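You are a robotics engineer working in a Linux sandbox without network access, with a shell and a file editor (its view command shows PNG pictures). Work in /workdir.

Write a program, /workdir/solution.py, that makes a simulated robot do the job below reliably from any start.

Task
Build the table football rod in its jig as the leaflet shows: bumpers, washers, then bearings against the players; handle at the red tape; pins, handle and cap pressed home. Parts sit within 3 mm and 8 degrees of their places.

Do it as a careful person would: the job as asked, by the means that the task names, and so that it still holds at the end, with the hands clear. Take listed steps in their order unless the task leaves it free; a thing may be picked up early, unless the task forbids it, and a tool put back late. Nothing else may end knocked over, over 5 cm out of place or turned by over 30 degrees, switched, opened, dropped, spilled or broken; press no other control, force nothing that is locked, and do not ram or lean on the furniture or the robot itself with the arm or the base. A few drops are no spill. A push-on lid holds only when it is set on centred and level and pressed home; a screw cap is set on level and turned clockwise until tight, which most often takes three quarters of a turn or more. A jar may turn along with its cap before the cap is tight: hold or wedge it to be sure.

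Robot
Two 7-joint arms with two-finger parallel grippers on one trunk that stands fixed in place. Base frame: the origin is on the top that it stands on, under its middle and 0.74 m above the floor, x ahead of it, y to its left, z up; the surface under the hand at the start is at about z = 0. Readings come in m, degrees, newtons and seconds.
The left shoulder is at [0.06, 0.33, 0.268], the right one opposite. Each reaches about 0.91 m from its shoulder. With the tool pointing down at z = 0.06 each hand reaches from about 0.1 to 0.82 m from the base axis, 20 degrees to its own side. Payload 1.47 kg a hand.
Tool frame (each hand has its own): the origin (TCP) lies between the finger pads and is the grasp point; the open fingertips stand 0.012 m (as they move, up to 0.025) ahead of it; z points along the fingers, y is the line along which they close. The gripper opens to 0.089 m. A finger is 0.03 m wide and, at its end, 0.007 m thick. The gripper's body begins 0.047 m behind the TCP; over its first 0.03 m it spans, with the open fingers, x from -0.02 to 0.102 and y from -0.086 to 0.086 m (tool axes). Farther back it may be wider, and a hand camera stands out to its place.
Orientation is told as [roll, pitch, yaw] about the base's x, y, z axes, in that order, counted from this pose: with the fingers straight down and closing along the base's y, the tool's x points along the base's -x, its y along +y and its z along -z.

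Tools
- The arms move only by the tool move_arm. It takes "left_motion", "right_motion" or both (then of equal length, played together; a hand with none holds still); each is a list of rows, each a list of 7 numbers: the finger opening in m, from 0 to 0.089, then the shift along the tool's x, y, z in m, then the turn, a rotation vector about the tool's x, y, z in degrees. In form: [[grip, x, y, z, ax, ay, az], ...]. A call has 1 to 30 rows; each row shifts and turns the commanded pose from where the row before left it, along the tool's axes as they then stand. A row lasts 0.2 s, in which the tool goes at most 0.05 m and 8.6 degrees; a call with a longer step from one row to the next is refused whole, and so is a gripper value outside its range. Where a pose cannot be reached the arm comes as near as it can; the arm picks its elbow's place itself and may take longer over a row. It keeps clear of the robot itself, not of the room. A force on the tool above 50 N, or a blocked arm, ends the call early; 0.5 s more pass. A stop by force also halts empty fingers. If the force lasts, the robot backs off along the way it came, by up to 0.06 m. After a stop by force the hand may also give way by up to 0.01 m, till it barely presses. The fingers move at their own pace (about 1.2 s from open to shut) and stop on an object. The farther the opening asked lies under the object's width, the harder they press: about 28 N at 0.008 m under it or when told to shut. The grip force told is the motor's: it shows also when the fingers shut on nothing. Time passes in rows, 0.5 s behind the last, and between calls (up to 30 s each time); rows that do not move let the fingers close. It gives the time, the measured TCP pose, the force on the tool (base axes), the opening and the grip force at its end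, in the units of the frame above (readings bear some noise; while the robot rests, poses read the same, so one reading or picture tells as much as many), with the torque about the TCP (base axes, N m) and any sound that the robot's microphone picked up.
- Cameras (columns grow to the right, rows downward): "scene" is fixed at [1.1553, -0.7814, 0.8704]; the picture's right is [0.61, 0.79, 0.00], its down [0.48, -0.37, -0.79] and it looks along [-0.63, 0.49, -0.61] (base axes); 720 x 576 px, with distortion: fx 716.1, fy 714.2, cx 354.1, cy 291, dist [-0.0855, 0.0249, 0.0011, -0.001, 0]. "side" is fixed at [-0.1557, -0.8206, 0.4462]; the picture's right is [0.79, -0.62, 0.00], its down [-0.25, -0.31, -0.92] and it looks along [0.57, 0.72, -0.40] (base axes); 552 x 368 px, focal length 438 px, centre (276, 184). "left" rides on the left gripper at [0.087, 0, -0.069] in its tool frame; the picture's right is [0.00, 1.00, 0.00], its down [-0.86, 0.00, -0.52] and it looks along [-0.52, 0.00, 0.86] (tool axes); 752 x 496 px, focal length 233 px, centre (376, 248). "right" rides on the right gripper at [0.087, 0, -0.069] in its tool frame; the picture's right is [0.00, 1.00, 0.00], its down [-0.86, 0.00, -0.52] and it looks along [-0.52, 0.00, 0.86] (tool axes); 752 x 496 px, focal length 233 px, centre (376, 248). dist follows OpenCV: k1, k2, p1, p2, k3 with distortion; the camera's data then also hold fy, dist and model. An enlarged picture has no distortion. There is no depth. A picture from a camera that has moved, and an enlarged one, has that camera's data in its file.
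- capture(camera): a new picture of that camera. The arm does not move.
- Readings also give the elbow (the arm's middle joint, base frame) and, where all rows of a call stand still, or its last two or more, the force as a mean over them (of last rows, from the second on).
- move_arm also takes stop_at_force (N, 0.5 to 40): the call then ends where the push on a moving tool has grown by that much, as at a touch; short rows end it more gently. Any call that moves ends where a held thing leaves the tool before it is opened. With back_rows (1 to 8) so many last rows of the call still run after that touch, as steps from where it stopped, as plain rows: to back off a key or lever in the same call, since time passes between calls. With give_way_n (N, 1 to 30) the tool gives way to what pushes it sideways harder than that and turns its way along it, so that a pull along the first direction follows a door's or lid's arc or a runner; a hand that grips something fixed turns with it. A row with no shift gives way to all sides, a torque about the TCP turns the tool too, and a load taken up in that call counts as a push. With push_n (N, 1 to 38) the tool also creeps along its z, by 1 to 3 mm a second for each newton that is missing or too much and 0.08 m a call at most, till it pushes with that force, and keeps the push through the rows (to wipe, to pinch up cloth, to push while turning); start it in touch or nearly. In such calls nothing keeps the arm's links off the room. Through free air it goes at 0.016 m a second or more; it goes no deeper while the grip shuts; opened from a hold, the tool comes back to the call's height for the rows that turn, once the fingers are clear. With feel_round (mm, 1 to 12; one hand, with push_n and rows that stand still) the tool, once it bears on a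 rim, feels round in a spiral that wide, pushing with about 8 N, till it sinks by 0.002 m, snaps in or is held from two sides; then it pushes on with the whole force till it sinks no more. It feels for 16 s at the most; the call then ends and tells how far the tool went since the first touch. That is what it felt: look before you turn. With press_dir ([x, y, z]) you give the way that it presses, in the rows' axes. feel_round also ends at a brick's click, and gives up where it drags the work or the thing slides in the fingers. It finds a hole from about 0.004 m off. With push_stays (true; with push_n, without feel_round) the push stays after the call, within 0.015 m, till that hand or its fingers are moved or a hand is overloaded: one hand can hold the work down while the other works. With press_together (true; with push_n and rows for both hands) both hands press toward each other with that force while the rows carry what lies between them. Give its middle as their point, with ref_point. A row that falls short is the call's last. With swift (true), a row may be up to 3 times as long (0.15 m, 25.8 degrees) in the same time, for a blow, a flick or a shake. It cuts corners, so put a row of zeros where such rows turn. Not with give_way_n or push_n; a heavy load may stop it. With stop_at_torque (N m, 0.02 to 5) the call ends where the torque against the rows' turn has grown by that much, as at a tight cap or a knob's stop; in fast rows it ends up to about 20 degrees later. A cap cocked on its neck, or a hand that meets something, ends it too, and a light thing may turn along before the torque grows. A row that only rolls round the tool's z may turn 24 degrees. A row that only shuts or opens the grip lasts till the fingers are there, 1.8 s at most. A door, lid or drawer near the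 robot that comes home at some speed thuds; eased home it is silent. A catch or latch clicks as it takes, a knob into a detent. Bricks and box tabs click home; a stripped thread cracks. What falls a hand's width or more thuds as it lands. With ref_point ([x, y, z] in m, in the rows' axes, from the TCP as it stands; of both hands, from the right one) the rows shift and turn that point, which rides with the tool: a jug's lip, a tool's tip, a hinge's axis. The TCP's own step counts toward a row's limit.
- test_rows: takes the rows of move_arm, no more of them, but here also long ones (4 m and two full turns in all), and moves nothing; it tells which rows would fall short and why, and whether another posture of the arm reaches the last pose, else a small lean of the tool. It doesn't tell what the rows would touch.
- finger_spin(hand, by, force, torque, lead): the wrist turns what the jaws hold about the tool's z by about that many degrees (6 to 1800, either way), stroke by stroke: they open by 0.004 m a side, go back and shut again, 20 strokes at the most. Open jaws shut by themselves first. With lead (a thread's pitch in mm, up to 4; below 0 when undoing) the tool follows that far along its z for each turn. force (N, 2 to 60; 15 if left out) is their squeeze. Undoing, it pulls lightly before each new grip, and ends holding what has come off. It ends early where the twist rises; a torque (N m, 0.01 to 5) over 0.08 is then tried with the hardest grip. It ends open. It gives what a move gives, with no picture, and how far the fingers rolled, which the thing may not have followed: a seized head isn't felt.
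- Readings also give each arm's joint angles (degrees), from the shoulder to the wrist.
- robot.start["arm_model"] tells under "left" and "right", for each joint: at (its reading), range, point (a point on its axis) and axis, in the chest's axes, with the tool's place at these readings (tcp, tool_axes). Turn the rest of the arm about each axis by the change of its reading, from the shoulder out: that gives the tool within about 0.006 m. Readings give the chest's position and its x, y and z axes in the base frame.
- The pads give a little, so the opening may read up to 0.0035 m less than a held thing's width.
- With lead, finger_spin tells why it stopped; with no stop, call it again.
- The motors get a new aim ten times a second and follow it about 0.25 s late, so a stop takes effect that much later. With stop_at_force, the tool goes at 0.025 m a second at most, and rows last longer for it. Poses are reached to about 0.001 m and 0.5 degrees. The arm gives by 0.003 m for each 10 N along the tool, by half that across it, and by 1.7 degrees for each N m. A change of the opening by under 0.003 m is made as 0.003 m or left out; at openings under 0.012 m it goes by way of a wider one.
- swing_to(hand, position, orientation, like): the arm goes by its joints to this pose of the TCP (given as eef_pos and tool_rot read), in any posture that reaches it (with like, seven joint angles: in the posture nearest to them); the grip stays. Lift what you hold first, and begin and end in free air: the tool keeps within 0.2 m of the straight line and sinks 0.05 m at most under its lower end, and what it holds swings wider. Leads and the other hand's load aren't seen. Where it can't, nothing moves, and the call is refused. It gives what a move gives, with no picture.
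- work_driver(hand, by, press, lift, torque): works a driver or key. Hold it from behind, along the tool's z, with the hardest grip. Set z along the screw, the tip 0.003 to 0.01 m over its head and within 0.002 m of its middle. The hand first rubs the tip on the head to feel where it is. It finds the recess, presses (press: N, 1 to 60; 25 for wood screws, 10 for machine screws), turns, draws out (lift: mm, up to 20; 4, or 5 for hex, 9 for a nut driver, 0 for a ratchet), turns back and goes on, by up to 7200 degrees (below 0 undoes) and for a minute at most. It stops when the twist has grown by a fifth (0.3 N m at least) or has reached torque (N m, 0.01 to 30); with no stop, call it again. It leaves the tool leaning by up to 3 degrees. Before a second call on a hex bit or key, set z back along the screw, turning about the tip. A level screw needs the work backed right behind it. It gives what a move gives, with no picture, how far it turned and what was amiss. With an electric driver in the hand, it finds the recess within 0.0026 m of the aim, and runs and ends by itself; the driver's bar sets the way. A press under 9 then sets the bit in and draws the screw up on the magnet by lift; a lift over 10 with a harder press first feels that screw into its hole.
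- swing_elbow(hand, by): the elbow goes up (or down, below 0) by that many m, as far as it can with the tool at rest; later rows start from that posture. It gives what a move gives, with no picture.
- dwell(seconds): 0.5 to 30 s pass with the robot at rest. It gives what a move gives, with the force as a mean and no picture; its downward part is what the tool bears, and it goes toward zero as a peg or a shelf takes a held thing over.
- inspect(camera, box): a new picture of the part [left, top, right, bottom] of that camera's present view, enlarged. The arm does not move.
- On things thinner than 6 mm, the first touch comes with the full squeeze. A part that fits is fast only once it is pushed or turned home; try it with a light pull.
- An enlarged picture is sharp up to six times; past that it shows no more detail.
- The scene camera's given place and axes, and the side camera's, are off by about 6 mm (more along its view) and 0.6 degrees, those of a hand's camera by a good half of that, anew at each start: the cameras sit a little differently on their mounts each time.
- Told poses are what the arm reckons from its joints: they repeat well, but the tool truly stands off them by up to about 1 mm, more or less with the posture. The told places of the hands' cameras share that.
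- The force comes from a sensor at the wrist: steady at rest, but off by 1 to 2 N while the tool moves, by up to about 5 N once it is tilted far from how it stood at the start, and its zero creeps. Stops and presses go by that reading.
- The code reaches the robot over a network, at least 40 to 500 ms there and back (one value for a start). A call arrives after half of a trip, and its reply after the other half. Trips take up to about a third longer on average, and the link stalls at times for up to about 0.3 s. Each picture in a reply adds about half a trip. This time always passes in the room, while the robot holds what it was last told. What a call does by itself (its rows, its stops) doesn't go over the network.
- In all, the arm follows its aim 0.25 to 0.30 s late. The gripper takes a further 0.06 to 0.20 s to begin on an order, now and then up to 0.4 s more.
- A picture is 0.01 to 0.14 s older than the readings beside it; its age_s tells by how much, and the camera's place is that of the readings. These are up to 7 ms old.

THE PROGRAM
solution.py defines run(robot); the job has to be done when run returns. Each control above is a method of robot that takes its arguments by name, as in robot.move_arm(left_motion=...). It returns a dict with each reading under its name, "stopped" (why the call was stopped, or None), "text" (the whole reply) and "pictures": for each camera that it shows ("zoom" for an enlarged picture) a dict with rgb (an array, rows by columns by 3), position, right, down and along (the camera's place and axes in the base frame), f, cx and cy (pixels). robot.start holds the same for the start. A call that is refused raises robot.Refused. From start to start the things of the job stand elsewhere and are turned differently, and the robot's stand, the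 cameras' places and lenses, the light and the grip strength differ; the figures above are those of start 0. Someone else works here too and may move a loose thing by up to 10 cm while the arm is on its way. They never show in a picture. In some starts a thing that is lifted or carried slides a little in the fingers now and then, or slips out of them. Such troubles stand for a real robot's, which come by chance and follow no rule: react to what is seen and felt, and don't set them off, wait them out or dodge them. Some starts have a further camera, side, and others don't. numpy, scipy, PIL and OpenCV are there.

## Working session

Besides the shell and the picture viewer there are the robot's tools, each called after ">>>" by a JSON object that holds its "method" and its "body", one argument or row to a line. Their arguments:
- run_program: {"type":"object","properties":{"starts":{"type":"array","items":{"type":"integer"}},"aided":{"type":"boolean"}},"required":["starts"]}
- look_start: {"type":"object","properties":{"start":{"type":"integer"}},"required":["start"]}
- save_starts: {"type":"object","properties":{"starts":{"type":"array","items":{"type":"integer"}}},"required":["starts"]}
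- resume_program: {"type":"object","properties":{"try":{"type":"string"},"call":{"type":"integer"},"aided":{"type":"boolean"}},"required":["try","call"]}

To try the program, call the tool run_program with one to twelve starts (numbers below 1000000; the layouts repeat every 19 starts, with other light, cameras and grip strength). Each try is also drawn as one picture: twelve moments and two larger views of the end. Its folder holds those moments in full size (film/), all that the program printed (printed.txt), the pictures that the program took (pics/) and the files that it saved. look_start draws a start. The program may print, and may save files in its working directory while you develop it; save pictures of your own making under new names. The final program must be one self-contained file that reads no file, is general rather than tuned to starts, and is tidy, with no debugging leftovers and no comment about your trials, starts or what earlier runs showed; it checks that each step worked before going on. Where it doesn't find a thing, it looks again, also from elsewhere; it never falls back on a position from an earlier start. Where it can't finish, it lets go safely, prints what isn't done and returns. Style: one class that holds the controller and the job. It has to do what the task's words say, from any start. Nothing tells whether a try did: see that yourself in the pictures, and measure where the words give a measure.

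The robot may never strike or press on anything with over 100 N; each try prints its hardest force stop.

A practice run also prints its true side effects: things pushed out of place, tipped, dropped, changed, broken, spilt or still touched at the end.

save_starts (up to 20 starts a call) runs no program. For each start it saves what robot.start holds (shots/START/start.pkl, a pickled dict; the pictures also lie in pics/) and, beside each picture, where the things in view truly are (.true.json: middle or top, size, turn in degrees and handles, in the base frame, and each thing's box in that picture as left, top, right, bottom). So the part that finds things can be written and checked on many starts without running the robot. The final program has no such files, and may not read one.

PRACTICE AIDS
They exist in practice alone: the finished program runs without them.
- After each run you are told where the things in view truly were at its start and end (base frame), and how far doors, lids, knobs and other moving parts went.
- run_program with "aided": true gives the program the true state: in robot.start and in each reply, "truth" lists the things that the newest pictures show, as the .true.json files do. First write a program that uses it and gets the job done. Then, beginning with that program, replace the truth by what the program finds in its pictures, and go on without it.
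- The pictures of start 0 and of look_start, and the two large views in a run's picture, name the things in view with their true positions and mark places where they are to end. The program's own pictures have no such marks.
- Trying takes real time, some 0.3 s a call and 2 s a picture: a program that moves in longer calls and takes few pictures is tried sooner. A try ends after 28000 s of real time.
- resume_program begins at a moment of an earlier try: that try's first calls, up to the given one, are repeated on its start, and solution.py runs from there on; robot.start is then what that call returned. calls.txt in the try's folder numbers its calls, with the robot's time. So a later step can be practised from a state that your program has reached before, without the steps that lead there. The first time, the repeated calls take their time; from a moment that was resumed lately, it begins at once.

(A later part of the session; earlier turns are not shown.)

```bash
cd /workdir && wc -l src/* dev*.py && cat build.sh && cat src/a_head.py src/b_shapes.py
```

```text
   146 src/a_head.py
   183 src/b_shapes.py
   297 src/b_sight.py
   392 src/c_motion.py
   268 src/d_vision.py
   276 src/e_handling.py
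   421 src/f_job.py
     4 src/z_run.py
    30 dev.py
    82 dev_a.py
    37 dev_collect.py
     1 dev_r.py
    17 dev_t.py
  2154 total
#!/bin/bash
# build.sh [dev files...]  -> solution.py
cd /workdir; cat src/[a-y]_*.py "$@" > solution.py; python3 -m py_compile solution.py
"""Builds the table football rod in its jig with two arms and their hand cameras."""

from itertools import product
from types import SimpleNamespace

import cv2
import numpy as np
from scipy.optimize import least_squares
from scipy.spatial import ConvexHull
from scipy.spatial.transform import Rotation

HANDS = ("left", "right")
SIDE = {"left": 1.0, "right": -1.0}
OTHER = {"left": "right", "right": "left"}
X, Y, Z = np.eye(3)
MM = 0.001
MAX_OPENING = 0.089


def unit(vector):
    return np.asarray(vector, float) / np.linalg.norm(vector)


def turn(axis, degrees):
    return Rotation.from_rotvec(np.multiply.outer(degrees, unit(axis)), degrees=True).as_matrix()


def heading(vector):
    return np.degrees(np.arctan2(vector[..., 1], vector[..., 0]))


def wrap(degrees, period=360.0):
    return (degrees + period / 2) % period - period / 2


def attitude(yaw, pitch=0.0, roll=0.0):
    """Tool axes as columns. A positive pitch raises the camera's side of the hand."""
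    return turn(Z, yaw) @ turn(Y, pitch) @ turn(X, roll) @ np.diag([-1.0, 1.0, -1.0])


def frame(position=(0.0, 0.0, 0.0), axes=np.eye(3)):
    """A pose, or a stack of them, as 4 by 4 matrices."""
    position = np.asarray(position, float)
    pose = np.zeros(np.broadcast_shapes(position.shape[:-1], axes.shape[:-2]) + (4, 4))
    pose[..., :3, :3], pose[..., :3, 3], pose[..., 3, 3] = axes, position, 1.0
    return pose


def spot(pose):
    return pose[..., :3, 3]


def axis(pose, index):
    return pose[..., :3, index]


def placed(pose, points):
    """Points of a frame, told in the frame that its pose is told in."""
    return np.asarray(points, float) @ np.swapaxes(pose[..., :3, :3], -1, -2) + (
        spot(pose)[..., None, :] if pose.ndim > 2 else spot(pose))


def inverse(pose):
    return np.linalg.inv(pose)


def shifted(pose, offset):
    return frame(offset) @ pose


def turned_about(pose, point, degrees, direction=Z):
    return frame(point, turn(direction, degrees)) @ shifted(pose, -np.asarray(point))


def level_axes(pose):
    return turn(Z, heading(axis(pose, 0)))


def upright(pose):
    return abs(axis(pose, 0)[2]) > 0.9


def angle_between(first, second):
    return float(np.degrees(np.linalg.norm(Rotation.from_matrix(first[:3, :3].T @ second[:3, :3]).as_rotvec())))


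def apart(first, second, distance, degrees):
    return np.linalg.norm(spot(first) - spot(second)) > distance or angle_between(first, second) > degrees


def tip_reach(opening):
    """How far the fingertips stand ahead of the TCP at this opening."""
    return float(np.interp(opening, [0.0, 0.016, 0.032, 0.045, 0.06, 0.089],
                           [0.0241, 0.0249, 0.0246, 0.0235, 0.021, 0.0122]))


def lattice(low, high, spacing):
    """Points on the faces of a box."""
    counts = np.ceil(np.abs(np.subtract(high, low)) / spacing).astype(int) + 1
    lines = [np.linspace(*line) for line in zip(low, high, counts)]
    points = np.stack(np.meshgrid(*lines), -1).reshape(-1, 3)
    return points[(np.isclose(points, low) | np.isclose(points, high)).any(1)]


def hand_cloud(opening):
    """Points on the gripper in the tool frame, and the room that each of them needs."""
    half, tip = opening / 2 / MM, tip_reach(opening) / MM
    finger = [((-11, half, tip - 4), (11, half + 7, tip), (4, 4, 4), 0),
              ((-15, half, tip - 34), (15, half + 7, tip - 4), (4, 8, 8), 0),
              ((-9, half + 7, tip - 42), (9, half + 13.5, tip - 8), (5, 9, 9), 0),
              ((-14, half + 4, tip - 58), (14, half + 22, tip - 42), 14, 2),
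              ((-16, 10, -47), (16, 52 + half * 0.6, tip - 58), 20, 3),
              ((-22, 10, -77), (30, 66 + half * 0.45, -47), 26, 4),
              ((30, 12, -100), (102, 46, -50), 25, 4),
              ((-43, 12, -150), (43, 45, -64), 29, 4)]
    points = [lattice(low, high, spacing) for low, high, spacing, _ in finger]
    room = np.concatenate([np.full(len(part), row[3]) for part, row in zip(points, finger)])
    points = np.concatenate(points)
    return np.concatenate([points, points * [1, -1, 1]]) * MM, np.tile(room, 2) * MM


def project(view, points):
    local = (np.asarray(points, float) - spot(view.pose)) @ view.pose[:3, :3]
    return view.centre + view.f * local[..., :2] / np.maximum(local[..., 2:], 1e-4)


def sight(view, pixels):
    flat = (np.asarray(pixels, float) - view.centre) / view.f
    return np.concatenate([flat, np.ones_like(flat[..., :1])], -1) @ view.pose[:3, :3].T


def on_plane(view, pixels, origin, normal=Z):
    """Where the lines of sight meet a plane."""
    rays, eye = sight(view, pixels), spot(view.pose)
    return eye + rays * (((origin - eye) @ normal) / (rays @ normal))[..., None]


def twist(values):
    """The pose that a shift and a rotation vector stand for."""
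    return frame(values[:3], Rotation.from_rotvec(values[3:]).as_matrix())


def told_pose(picture):
    axes = np.column_stack([picture["right"], picture["down"], picture["along"]])
    return frame(picture["position"], Rotation.from_matrix(axes).as_matrix())


def piece(colour, corners, solid=True, radius=0.0):
    """A convex piece of a drawing, from its corners in mm. Markings are not solid."""
    corners = np.array(corners, float) * MM
    low, high = corners.min(0), corners.max(0)
    return SimpleNamespace(colour=colour, corners=corners, solid=solid, radius=radius * MM, low=low, high=high,
                           middle=(low + high) / 2, planes=np.unique(ConvexHull(corners).equations.round(7), axis=0))


def block(colour, x, y, z, solid=True):
    x, y, z = [(-side, side) if np.isscalar(side) else side for side in (x, y, z)]
    return piece(colour, [(a, b, c) for a in x for b in y for c in z], solid)


def gap_to(pose, part, point):
    """From the box round a piece to a point, in the piece's axes."""
    local = (point - spot(pose)) @ pose[:3, :3]
    return local - np.clip(local, part.low, part.high)


def circle(radius, count=28):
    angles = np.linspace(0.0, 2 * np.pi, count, endpoint=False)
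    return radius * np.column_stack([np.cos(angles), np.sin(angles)])


def turned(colour, profile, z=0.0, solid=True):
    """A piece that is round about x, from pairs of x and radius."""
    corners = [(x, a, z + b) for x, radius in profile for a, b in circle(radius)]
    return piece(colour, corners, solid, max(radius for _, radius in profile))


def dot(colour, x, y, z, radius):
    return piece(colour, [(x + a, y + b, z + c) for a, b in circle(radius, 20) for c in (-0.1, 0.1)], False)


def jaws(profile):
    """The two halves of a V block, from pairs of x and z."""
    return [piece("yellow", [(sign * x, y, z) for x, z in profile for y in (-19.8, 19.8)]) for sign in (-1, 1)]


def corners_of(kind, pose=np.eye(4)):
    return placed(pose, np.concatenate([part.corners for part in DRAWINGS[kind]]))


def extent(kind):
    """The middle of a thing in its own frame, and the radius round it."""
    corners = corners_of(kind)
    middle = (corners.min(0) + corners.max(0)) / 2
    return middle, float(np.linalg.norm(corners - middle, axis=1).max())


def half_length(kind):
    return max(part.high[0] for part in DRAWINGS[kind])


# The kit. Players and chests have their origin under the pin hole and x toward the head; round parts
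# have x along their axis, toward the pin's point and toward the mouth of the cap and of the handle.
STATIONS = (-170, 0, 170)
SCREWS = np.array([(x, y, 12.0) for x in (-62.0, 38.0) for y in (-85.0, 85.0)]) * MM
NESTS = [(kind, x, y, wide, long) for x in (-34, 34)
         for kind, y, wide, long in (("bumper", 117, 17, 15), ("washer", 69, 18.5, 6.5), ("bearing", 21, 23.5, 18))]
NESTS += [("cap", 34, -52, 15, 15), ("handle", -34, -80, 19, 59)]
MARKINGS = [turned("red", [(-365, 8.1), (-345, 8.1)], solid=False)] + [dot("black", x, 0, 8, 2.6) for x in STATIONS]
DRAWINGS = {
    "player": [block("yellow", 20, 15, (0, 6.5)), *jaws([(4.6, 6.5), (4.6, 9.3), (10.2, 15), (20, 15), (20, 6.5)]),
               dot("black", 0, 0, 6.5, 2.8), block("white", (-35.4, -20.7), 12.5, (8, 23.6)),
               block("yellow", (-58.8, -35.4), 8.4, (11, 20)), block("black", (-72.3, -58.8), 10.6, (9.5, 22)),
               turned("skin", [(24, 6), (30, 10), (37.6, 10.2)], 15.5),
               turned("hair", [(37.6, 10.5), (42.5, 9), (46.2, 4)], 15.5)],
    "chest": [*jaws([(4.6, 8), (4.6, 5.6), (10.2, 0), (19.8, 0), (19.8, 8)]), block("yellow", 19.8, 14.8, (8, 13.7)),
              dot("black", 0, 0, 13.7, 2.9), block("white", 18.8, (8, 12), (13.6, 13.8), False),
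              block("white", 18.8, (-12, -8), (13.6, 13.8), False)],
    "pin": [turned("black", [(-4, 5.3), (-3.2, 6), (4, 6)]), turned("steel", [(4, 2.15), (31.3, 2.15), (33, 1)])],
    "bumper": [turned("black", [(-11, 13), (11, 13)])],
    "washer": [turned("white", [(-2.5, 14.5), (2.5, 14.5)])],
    "bearing": [turned("blue", [(-14, 19.6), (-10.8, 19.6)]), turned("blue", [(-10.8, 14), (10.8, 14)]),
                turned("blue", [(10.8, 19.6), (14, 19.6)])],
    "cap": [turned("grey", [(-10.8, 11.1), (10.8, 11.1)])],
    "handle": [turned("black", [(-54.5, 14.8), (54.5, 14.8)])],
    "rod": [turned("steel", [(x, 7.9), (x + 110, 7.9)]) for x in range(-440, 440, 110)] + MARKINGS,
    "markings": MARKINGS,
    "gleam": [turned("steel", [(x, 6.4), (x + 55, 6.4)]) for x in range(-440, 440, 55)] + MARKINGS[:1],
    "rest": [block("wood", 15, 25, (0, 14))] + [block("wood", x, 10, (14, 26)) for x in ((-15, -9), (9, 15))],
    "jig": [block("wood", (-73, 60), 215, (0, 12))]
           + [block("wood", 24, (y - 19, y + 19), (12, 30)) for y in STATIONS]
           + [block("wood", (51, 59), (y - 10, y + 10), (12, 47)) for y in STATIONS],
    "screw": [dot("screw", 0, 0, 0, 4)],
    "tray": [block("wood", 66, 142, (0, 6))]
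            + [block("wood", (x - wide, x + wide), (y - long, y + long), (6, 11)) for _, x, y, wide, long in NESTS],
    "pin block": [block("wood", 14, 58, (0, 20))] + [dot("black", 0, y, 20, 3) for y in (-36, 0, 36)]
                 + [dot("screw", 0, y, 20, 4) for y in (-51, 51)],
    "dish": [piece("white", [(x + 22 * np.sign(x), y + 22 * np.sign(y), z) for x, y in circle(10, 18) @ turn(Z, 5)[:2, :2]
                             for z in (2, 18)]),
             turned("white", [(x, y) for x, y in circle(17.5, 18) if y > 1], 20.5)],
    "leaflet": [piece("white", [(x, y, z) for x, z in ((0, 0), (148, 264), (148, 0)) for y in (-210, 210)])],
}
COLOURS = {"table": (112, 74, 68), "wood": (187, 152, 95), "yellow": (215, 180, 45), "white": (225, 225, 225),
           "black": (24, 21, 21), "blue": (50, 90, 170), "grey": (130, 130, 133), "steel": (150, 145, 145),
           "screw": (150, 150, 155), "skin": (225, 175, 140), "hair": (55, 38, 32), "red": (200, 40, 35)}
SHADES = {"washer": (0.0, 0.35, 0.65)}

# How many of each there are, the mark of a sure match, and the patch that gives one away: its colours,
# its size and its place on the thing (mm).
KIT = {kind: SimpleNamespace(count=count, sure=sure, colours=colours.split(), size=size, patch=patch)
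       for kind, count, sure, colours, size, patch in (
           ("jig", 1, 0.4, "wood", (133, 430), (-6.5, 0, 12)),
           ("leaflet", 1, 0.5, "white", (30, 400), (15, 0, 20)),
           ("tray", 1, 0.4, "wood", (132, 284), (0, 0, 6)),
           ("rod", 1, 0.4, "red", (14, 18), (-355, 0, 0)),
           ("player", 3, 0.36, "yellow wood", (34, 34), (0, 0, 10)),
           ("chest", 3, 0.36, "yellow wood white", (38, 38), (0, 0, 10)),
           ("pin block", 1, 0.45, "wood", (28, 116), (0, 0, 20)),
           ("rest", 2, 0.45, "wood", (30, 50), (0, 0, 14)),
           ("dish", 1, 0.4, "white grey", (60, 60), (0, 0, 18)),
           ("bearing", 2, 0.45, "blue", (28, 28), (0, 0, 0)),
           ("handle", 1, 0.5, "black", (100, 100), (0, 0, 0)),
           ("bumper", 2, 0.6, "black", (22, 22), (0, 0, 0)),
           ("washer", 2, 0.55, "white grey", (14, 14), (0, 0, 0)),
           ("cap", 1, 0.42, "grey", (18, 18), (0, 0, 0)),
           ("pin", 3, 0.58, "black", (9, 9), (0, 0, 0)))}
FIXTURES = ("jig", "leaflet", "tray", "pin block", "rest", "dish")
IN_TRAY = ("bumper", "washer", "bearing", "cap", "handle")
ONE_WAY = ("cap", "handle")

# For the larger things, the turns that are tried (to either side, and their step) and the shifts (m).
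SWEEPS = {"jig": (12.0, 1.5, 0.02), "leaflet": (9.0, 3.0, 0.08), "tray": (12.0, 2.0, 0.02), "rod": (6.0, 0.5, 0.006),
          "pin block": (12.0, 4.0, 0.012), "rest": (6.0, 6.0, 0.018), "dish": (45.0, 10.0, 0.01),
          "handle": (180.0, 10.0, 0.02)}

# How the parts lie when they are the right way up, and how those stand that have fallen on an end.
LIES = {kind: frame() for kind in KIT}
LIES.update({kind: frame(Z * DRAWINGS[kind][0].high[2], turn(Z, -90.0 if kind == "cap" else 90.0)) for kind in IN_TRAY},
            pin=frame(Z * 0.0065, turn(Y, 8.0)), rod=frame(Z * 0.022, turn(Z, 90.0)))
UPENDED = {kind: frame(Z * half_length(kind), turn(Y, 90.0)) for kind in IN_TRAY[:4]}
END_FOR_END = frame(axes=turn(Z, 180.0))

# Ways to take a part that lies with its x level: the closing line's turn from its y, its width there,
# the gripped spot along x and up, how far the tips pass it, the least height of the tips over the
# table (all mm), the hand's pitches, how far off the pad's middle the spot may be, and a demerit.
# A part sits exactly in the jaws only in the way without demerit; the others serve to fetch it out.
LEANS = (0, -15, 15, -30, 30)
GRIPS = {
    "player": [(0, 40, (0, 10), 7, 1.5, LEANS, 0, 0.0), (0, 25, (-39, 16), 7, 1.5, LEANS[:3], 0, 0.15),
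               (0, 21, (-66, 16), 7, 1.5, LEANS, 8, 0.4)],
    "chest": [(0, 30, (0, 12), 3.2, 8.8, (0,), 0, 0.0), (0, 40, (0, 5), 4, 1, LEANS, 8, 0.1),
              (90, 40, (0, 7), 5, 1, LEANS, 8, 0.1)],
    "pin": [(0, 12, (0, 0), 5, 0.8, (-8, 0, -15), 0, 0.0), (0, 4.3, (24, 0), 2.4, 0.8, LEANS[:3], 0, 0.3),
            (0, 4.3, (29, 0), 1.8, 0.8, LEANS[3:], 0, 0.35)]
           + [(yaw, 12, (0, 0), 3.2, 0.8, LEANS + (-45, 45), 8, 0.1 + abs(yaw) / 120) for yaw in (0, 15, -15, 30, -30)]
           + [(yaw, 8.4, (0, -0.6), -2.0, 0.8, (0, -10, 10, -16, 16, -21, 21, -26, 26, -32, 32, -38, 38), 10.5,
               0.3 + abs(yaw - 90) / 100) for yaw in range(66, 115, 6)],
    "bumper": [(0, 26, (0, 0), 6, 1.5, LEANS, 0, 0.0)],
    "washer": [(0, 29, (0, 0), 7, 1.5, LEANS, 0, 0.0)],
    "bearing": [(0, 39, (0, 0), 9, 1.5, LEANS, 0, 0.0)],
    "cap": [(0, 22, (0, 0), 5, 1.5, LEANS, 0, 0.0)],
    "handle": [(0, 30, (0, 0), 7, 1.5, LEANS, 0, 0.0)],
}
UPENDED_GRIPS = {kind: [(yaw, GRIPS[kind][0][1], (0, 0), depth, 0.8, (-20, -30), aside, 0.0) for yaw in range(0, 180, 30)]
                 for kind, depth, aside in (("bumper", 5, 0), ("washer", 2, 9), ("bearing", 9, 0), ("cap", 5, 0))}
SQUEEZE = {"bumper": 0.003}
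HOVER = 0.05
DESCENT = (0.009, 0.018, 0.028, 0.04)
ARM_ROOM = 0.128
FREE_HOP, LOADED_HOP = (50, 50, 50, 60, 90, 90, 170), (18, 18, 18, 24, 30, 30, 60)
FAIR, TIGHT = 0.2, 0.12

# Places in the jig and on the rod (m): heights over the table, and distances from the rod's middle.
PLAYER_FLOOR, ROD_HEIGHT, CHEST_TOP = 0.030, 0.0455, 0.060
ROD_END = 0.440
SEATS = {"bumper": 0.201, "washer": 0.2145, "bearing": 0.231, "cap": 0.435, "handle": 0.425}
THREAD = {"bumper": 0.026, "washer": 0.02, "bearing": 0.03, "cap": 0.0145, "handle": 0.066}
ON_ROD = (3, 0.5, 0.3, 0, 0.5, 0.5)
FINGER_EDGE = 0.015
FINGERTIP = ((-0.015, 0.004), (-0.011, 0.0), (0.011, 0.0), (0.015, 0.004))
PRESS, PUSH_FITS = 34.0, 5
GIVE = 0.0003
PECKS = ((0, 0), (0, 1.3), (0, -1.3), (-1.3, 0), (1.3, 0), (0, 2.6), (0, -2.6), (-1.3, 1.3), (-1.3, -1.3), (1.3, 1.3),
         (1.3, -1.3), (-2.6, 0), (2.6, 0))

# Where the hands stand to look over the table: how far ahead, how far to their sides, and their pitch.
YAWS, SLANTS = range(0, 360, 30), (0.0, 15.0, 30.0)
STANDS = ((0.42, 0.25, 12.0), (0.25, 0.18, 0.0))
OTHER_STANDS = ((0.34, 0.14, 12.0), (0.42, 0.42, 12.0), (0.26, 0.34, 0.0))
```

```bash
cd /workdir && cat src/b_sight.py
```

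```text
def tone(rgb):
    """Brightness and two hues on a log scale, on which light and colour cast only add a constant."""
    mix = np.array([[0.2, 1.0, 0.0], [0.2, -1.0, 1.0], [0.2, 0.0, -1.0]], np.float32)
    return np.log(np.asarray(rgb, np.float32) + 10.0) @ mix


TONES = {name: tone(rgb) for name, rgb in COLOURS.items()}
MAIN_COLOURS = ["table", "wood", "yellow", "white", "black", "blue", "grey", "red"]
CELL, STRIDE = 0.002, 3


def likeness(seen, expected):
    """1 where a contrast is the expected one, 0 where there is none, below 0 where it is opposite."""
    return 2.0 * (seen * expected).sum(-1) / ((seen ** 2).sum(-1) + (expected ** 2).sum(-1) + 1e-6)


def sample(image, pixels):
    flat = pixels.reshape(pixels.shape[0], -1, 2).astype(np.float32)
    values = cv2.remap(image, flat[..., 0], flat[..., 1], cv2.INTER_LINEAR, borderMode=cv2.BORDER_REPLICATE)
    return values.reshape(*pixels.shape[:-1], -1)


def depth_of(view, points):
    return (points - spot(view.pose)) @ axis(view.pose, 2)


def in_view(view, points, margin=2.0):
    pixels = project(view, points)
    return ((pixels > margin) & (pixels < view.size - margin)).all(-1) & (depth_of(view, points) > 0.02)


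def first_hits(view, pixels, solids):
    """Which of the solids, pairs of a pose and a piece, each line of sight meets first (-1 for none), and how far off."""
    rays, eye = sight(view, pixels), spot(view.pose)
    rays /= np.linalg.norm(rays, axis=1, keepdims=True)
    nearest, owner = np.full(len(rays), np.inf), np.full(len(rays), -1)
    for index, (pose, part) in enumerate(solids):
        middle = placed(pose, part.middle) - eye
        close = np.flatnonzero(middle @ middle - (rays @ middle) ** 2 < ((part.high - part.low) ** 2).sum() / 4)
        if len(close):
            normals = part.planes[:, :3] @ pose[:3, :3].T
            slopes = rays[close] @ normals.T + 1e-12
            ways = (normals @ (spot(pose) - eye) - part.planes[:, 3]) / slopes
            enter = np.where(slopes < 0, ways, 0.0).max(1)
            hit = (enter < np.where(slopes > 0, ways, np.inf).min(1)) & (enter < nearest[close])
            nearest[close[hit]], owner[close[hit]] = enter[hit], index
    return owner, nearest


def outline(view, kind, pose, scenery=()):
    """The edges that a thing shows in a view: points in its frame, outward normals in the picture,
    pixels to the metre, and the contrasts across them for each of its shades and each ground behind."""
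    pieces = DRAWINGS[kind]
    spacing = np.clip(np.linalg.norm(pieces[0].high - pieces[0].low) / 40, 0.0008, 0.005)
    points, normals, owners = [np.zeros((0, 3))], [np.zeros((0, 2))], [np.zeros(0, int)]
    for index, part in enumerate(pieces):
        corners = placed(pose, part.corners)
        if depth_of(view, corners).min() < 0.02:
            continue
        pixels = project(view, corners)
        ring = cv2.convexHull(pixels.astype(np.float32), returnPoints=False)[:, 0]
        after = np.roll(ring, -1)
        sides = pixels[after] - pixels[ring]
        lengths = np.linalg.norm(sides, axis=1) + 1e-9
        ends = np.cumsum(lengths)
        count = max(12, int(ends[-1] * depth_of(view, corners).mean() / view.f / spacing))
        along = (np.arange(count) + 0.5) * ends[-1] / count
        side = np.searchsorted(ends, along)
        share = ((ends[side] - along) / lengths[side])[:, None]
        points.append(part.corners[ring[side]] * share + part.corners[after[side]] * (1 - share))
        normals.append(sides[side][:, ::-1] * [1, -1] / lengths[side, None])
        owners.append(np.full(count, index))
    points, normals, owners = map(np.concatenate, (points, normals, owners))
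    shown = in_view(view, placed(pose, points))
    points, normals, owners = points[shown], normals[shown], owners[shown]
    pixels = project(view, placed(pose, points))
    scale = view.f / depth_of(view, placed(pose, points))
    solids = [(pose, part) for part in pieces] + list(scenery) + view.hidden
    step = normals * scale[:, None] * 0.0004
    inner, outer = first_hits(view, np.concatenate([pixels - step, pixels + step]), solids)[0].reshape(2, -1)
    tones = np.array([TONES[part.colour] for _, part in solids] + [TONES["table"]])
    ground = np.where((outer < 0)[:, None], TONES["wood"], tones[outer])
    contrasts = np.stack([tones[owners] - X * shade - behind for shade in SHADES.get(kind, (0.0,))
                          for behind in (tones[outer], ground)], 1)
    kept = (inner == owners) & (outer < len(solids) - len(view.hidden)) & (np.linalg.norm(contrasts[:, 0], axis=1) > 0.2)
    return SimpleNamespace(points=points[kept], normals=normals[kept], scale=scale[kept], contrasts=contrasts[kept],
                           share=kept.sum() / max(1, kept.sum() + (~shown).sum()))


def agreement(image, edges, pixels, across):
    """How well the picture shows the edges' contrasts at pixels, given as edges by trials by 2."""
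    step = (edges.normals * np.maximum(1.2, across * edges.scale)[:, None])[:, None]
    seen = sample(image, pixels - step) - sample(image, pixels + step)
    return likeness(seen[:, :, None], edges.contrasts[:, None]).max(2)


def search(view, kind, poses, reach, scenery=(), plane=(X, Y)):
    """The best match among poses that are each shifted within a plane by up to a reach, and its score."""
    step = max(0.0015, reach / 8)
    line = np.arange(-reach, reach + 1e-6, step)
    shifts = np.stack(np.meshgrid(line, line), -1).reshape(-1, 2)
    best = poses[0], -1.0
    for pose in poses:
        edges = outline(view, kind, pose, scenery)
        if len(edges.points) >= 10:
            points = placed(pose, edges.points)
            pixels = project(view, points)
            slopes = np.stack([project(view, points + way * 0.001) - pixels for way in plane], 1) / 0.001
            scores = agreement(view.tones, edges, pixels[:, None] + shifts @ slopes, step).mean(0)
            scores *= min(1.0, edges.share + 0.3)
            if scores.max() > best[1]:
                best = shifted(pose, shifts[scores.argmax()] @ np.array(plane)), float(scores.max())
    return best


def trace(view, edges, pose, reach):
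    """Where the picture shows each edge, within a reach of its place, and how surely."""
    offsets = np.linspace(-reach, reach, 25)
    pixels = project(view, placed(pose, edges.points))[:, None] + (
        edges.normals * edges.scale[:, None])[:, None] * offsets[:, None]
    step = (edges.normals * np.maximum(0.8, 0.00025 * edges.scale)[:, None])[:, None]
    slope = np.linalg.norm(sample(view.smooth, pixels - step) - sample(view.smooth, pixels + step), axis=2)
    sure = np.maximum(agreement(view.tones, edges, pixels, 0.0008), 0.0)
    merit = np.sqrt(slope) * sure ** 2 * np.exp(-0.3 * (offsets / reach) ** 2)
    near = np.abs(offsets - offsets[merit.argmax(1)][:, None]) <= np.maximum(0.0005, 1.5 / edges.scale)[:, None]
    weights = near * slope ** 4 + 1e-9
    weights /= weights.sum(1, keepdims=True)
    return (pixels * weights[..., None]).sum(1), (sure * weights).sum(1)


def fit(views, kind, pose, spread, scenery=(), axes=np.eye(3), reach=0.003):
    """Fits a thing's pose to its edges in some views; returns the pose and a mark from 0 to 1.

    The spread tells how far it may be off along and about the axes, in mm and degrees."""
    sigma = np.array(spread, float) * ([MM] * 3 + [np.pi / 180] * 3)
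    pivot = frame(spot(pose), axes)
    values = np.zeros(6)

    def moved(values):
        return pivot @ twist(values * sigma) @ inverse(pivot) @ pose

    def misses(trial, found):
        return np.concatenate([((project(view, placed(trial, edges.points)) - pixels) * edges.normals).sum(1)
                               / edges.scale for view, edges, pixels, _ in found])

    for width in np.geomspace(reach, 0.0012, 3 if reach < 0.005 else 5):
        found = [(view, outline(view, kind, moved(values), scenery)) for view in views]
        found = [(view, edges, *trace(view, edges, moved(values), width)) for view, edges in found if len(edges.points)]
        if sum(len(edges.points) for _, edges, _, _ in found) < 10:
            return pose, 0.0
        sure = np.concatenate([row[3] for row in found])
        for _ in range(4):
            miss = misses(moved(values), found)
            slopes = np.column_stack([(misses(moved(values + 0.01 * step), found) - miss) / 0.01 if free else 0 * miss
                                      for step, free in zip(np.eye(6), sigma)])
            weights = sure ** 2 / (1.0 + (miss / (width / 3)) ** 2) * 12.0 / len(miss) / 0.0003 ** 2
            values -= np.linalg.solve(slopes.T * weights @ slopes + np.eye(6), slopes.T @ (weights * miss) + values)
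    loose = 0.0005 + 0.5 / np.concatenate([edges.scale for _, edges, _, _ in found])
    return moved(values), float(np.mean(sure / (1.0 + (misses(moved(values), found) / loose) ** 4)))


def skin(kind, count, chance):
    """Points strewn evenly over a thing's bare surface, with their normals and the numbers of their pieces."""
    pieces = DRAWINGS[kind]
    hulls = [ConvexHull(part.corners) for part in pieces]
    faces = np.concatenate([hull.points[hull.simplices] for hull in hulls])
    normals = np.concatenate([hull.equations[:, :3] for hull in hulls])
    owners = np.repeat(np.arange(len(hulls)), [len(hull.simplices) for hull in hulls])
    areas = np.cumsum(np.linalg.norm(np.cross(faces[:, 1] - faces[:, 0], faces[:, 2] - faces[:, 0]), axis=1))
    chosen = np.searchsorted(areas, (np.arange(count) + 0.5) * areas[-1] / count)
    points = (chance.dirichlet(np.ones(3), count)[..., None] * faces[chosen]).sum(1) + normals[chosen] * 5e-5
    bare = np.all([(points @ part.planes[:, :3].T + part.planes[:, 3]).max(1) > 0 for part in pieces], 0)
    return points[bare], normals[chosen][bare], owners[chosen][bare]


def surprises(view, kind, scenery):
    """On a coarse grid of pixels: how much better each piece of a thing explains the picture than what is known
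    to be there, and how far off that is."""
    pixels = np.stack(np.meshgrid(*[np.arange(0.0, size, STRIDE) for size in view.size]), -1)
    solids = list(scenery) + view.hidden
    owner, distance = first_hits(view, pixels.reshape(-1, 2), solids)
    known = np.array([TONES[part.colour] for _, part in solids] + [TONES["table"]])[owner].reshape(*pixels.shape[:2], 3)
    seen = sample(view.tones, pixels)
    seen -= np.median(seen - known, (0, 1))

    def alike(tones):
        return np.exp(-0.5 * (((seen - tones) / [0.4, 0.2, 0.35]) ** 2).sum(2))

    gains = np.stack([alike(TONES[part.colour]) for part in DRAWINGS[kind]], -1) - alike(known)[..., None]
    return np.pad(gains, ((1, 1), (1, 1), (0, 0))), np.pad(distance.reshape(pixels.shape[:2]), 1)


def cover(views, maps, surface, poses):
    """How well a thing at each of some poses explains the surprises in some views, from -1 to 1."""
    points, normals, owners = surface
    total = np.zeros(len(poses))
    for view, (gains, distance) in zip(views, maps):
        local = placed(np.float32(inverse(view.pose) @ poses), points)
        ranges = np.linalg.norm(local, axis=2)
        cells = (view.centre + view.f * local[..., :2] / np.maximum(local[..., 2:], 0.01)) / STRIDE + 1.5
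        column, row = np.moveaxis(np.clip(cells, 0, np.array(distance.shape[::-1]) - 1).astype(int), -1, 0)
        facing = np.maximum(np.einsum("ni,nij->nj", spot(view.pose) - spot(poses), poses[:, :3, :3]) @ normals.T, 0.0)
        total += (gains[row, column, owners] * facing / ranges * (ranges < distance[row, column] + 0.002)).mean(1)
    return 4.0 * total / len(views)


def hunt(views, kind, place, reach, scenery):
    """Poses of a thing that may lie any way up near a place, each with its cover; the best first."""
    chance, (middle, radius) = np.random.default_rng(0), extent(kind)
    maps = [surprises(view, kind, scenery) for view in views]
    centres = place * [1, 1, 0] + chance.uniform([-reach, -reach, 0.0], [reach, reach, 0.08], (12000, 3))
    poses = frame(centres, Rotation.from_quat(chance.normal(size=(len(centres), 4))).as_matrix()) @ frame(-middle)

    def scores(surface, trials):
        sunk = np.maximum(-placed(trials, surface[0][::3])[..., 2].min(1), 0.0)
        return cover(views, maps, surface, trials) - sunk / 0.02

    for count, points, step in ((1500, 120, 0.008), (500, 200, 0.005), (200, 400, 0.003), (60, 900, 0.0015)):
        surface = skin(kind, points, chance)
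        marks = scores(surface, poses)
        poses, marks = poses[np.argsort(-marks)[:count]], -np.sort(-marks)[:count]
        for _ in range(30):
            steps = chance.normal(size=(count, 6)) * step * (chance.random((count, 6)) < 0.5)
            spins = Rotation.from_rotvec(steps[:, 3:] / [DRAWINGS[kind][0].high[1], radius / 2, radius / 2]).as_matrix()
            trials = poses @ frame(middle + steps[:, :3], spins) @ frame(-middle)
            tried = scores(surface, trials)
            poses[tried > marks], marks = trials[tried > marks], np.maximum(tried, marks)
    return [(poses[index], marks[index]) for index in np.argsort(-marks)]


def level_grid(height):
    """Points of a level plane over all that the arms reach."""
    grid = np.stack(np.meshgrid(np.arange(0.0, 0.72, CELL), np.arange(-0.72, 0.72, CELL), indexing="ij"), -1)
    return np.dstack([grid, np.full(grid.shape[:2], height)])


def colour_names(view):
    """Which of the main colours each pixel of a wide view has, judged beside the table's."""
    points = level_grid(0.0)[30:250:3, 90:-90:3].reshape(-1, 3)
    shown = np.append(project(view, points[in_view(view, points)]), [view.centre], 0)
    seen = sample(view.smooth, shown[None])[0]
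    darker = seen[np.argsort(seen.sum(1))[len(seen) // 10:len(seen) * 6 // 10 + 1]]
    gain = np.median(darker, 0) * 1.06 / COLOURS["table"]
    palette = tone(np.minimum(gain * [COLOURS[name] for name in MAIN_COLOURS], 255.0))
    return np.argmin([((view.tones - entry) ** 2).sum(2) for entry in palette], 0)


def mosaic(views, colours, height):
    """How surely each point of a level plane shows one of some colours."""
    grid = level_grid(height)
    total, weights = np.zeros(grid.shape[:2]), np.full(grid.shape[:2], 0.002)
    for view in views:
        if view.names is None:
            view.names = colour_names(view)
        rays = grid - spot(view.pose)
        weight = in_view(view, grid) * (rays[..., 2] ** 2 / (rays ** 2).sum(-1)) ** 2
        total += weight * sample(np.float32(np.isin(MAIN_COLOURS, colours))[view.names], project(view, grid))[..., 0]
        weights += weight
    return total / weights


def table_top(views):
    """Which points of the level grid lie over the table."""
    shown = cv2.morphologyEx(np.uint8(mosaic(views, ["table"], 0.0) > 0.5), cv2.MORPH_OPEN, np.ones((9, 9)))
    _, labels, stats, _ = cv2.connectedComponentsWithStats(shown)
    large = np.flatnonzero(stats[:, cv2.CC_STAT_AREA] * CELL ** 2 > 0.02)[1:]
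    return cv2.fillConvexPoly(np.zeros_like(shown), cv2.convexHull(cv2.findNonZero(np.uint8(np.isin(labels, large)))), 1) > 0


def patches(views, colours, size, height, area):
    """Places on a level plane that show a patch of these colours and this size, the clearest first."""
    inner = np.round(np.array(size[::-1]) / CELL / 2).astype(int) * 2 + 1
    outer = inner + 2 * max(3, inner.min() // 4)
    shown = mosaic(views, colours, height) * area
    middle = cv2.blur(shown, inner.tolist())
    border = (cv2.blur(shown, outer.tolist()) * outer.prod() - middle * inner.prod()) / (outer.prod() - inner.prod())
    score = cv2.GaussianBlur(middle - border * (1.0 if min(size) < 0.04 else 0.5), (0, 0), 0.7)
    peaks = (score >= cv2.dilate(score, np.ones(np.maximum(inner[::-1], 7)))) & (score > 0.05)
    return level_grid(height)[peaks][np.argsort(-score[peaks])]


def finger_pieces(opening):
    """The fingers as they hide things from the hand's own camera."""
    half, tip = opening / 2 / MM, tip_reach(opening) / MM
    return [block("black", x, (sign * near, sign * far), z) for sign in (-1, 1) for x, near, far, z in (
        (15.5, half - 0.3, half + 7.5, (tip - 40, tip + 0.5)), (10, half, half + 14.5, (tip - 44, tip - 7)),
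        (17, half + 1, half + 30, (tip - 70, tip - 34)))]


def make_view(picture, pose, hidden, hand=None):
    smooth = cv2.GaussianBlur(picture["rgb"], (0, 0), 0.9).astype(np.float32)
    return SimpleNamespace(smooth=smooth, tones=tone(smooth), f=picture["f"], pose=pose, hidden=hidden,
                           hand=hand, names=None,
                           centre=np.array([picture["cx"], picture["cy"]]) - 0.5,
                           size=np.array(smooth.shape[1::-1], float))
```

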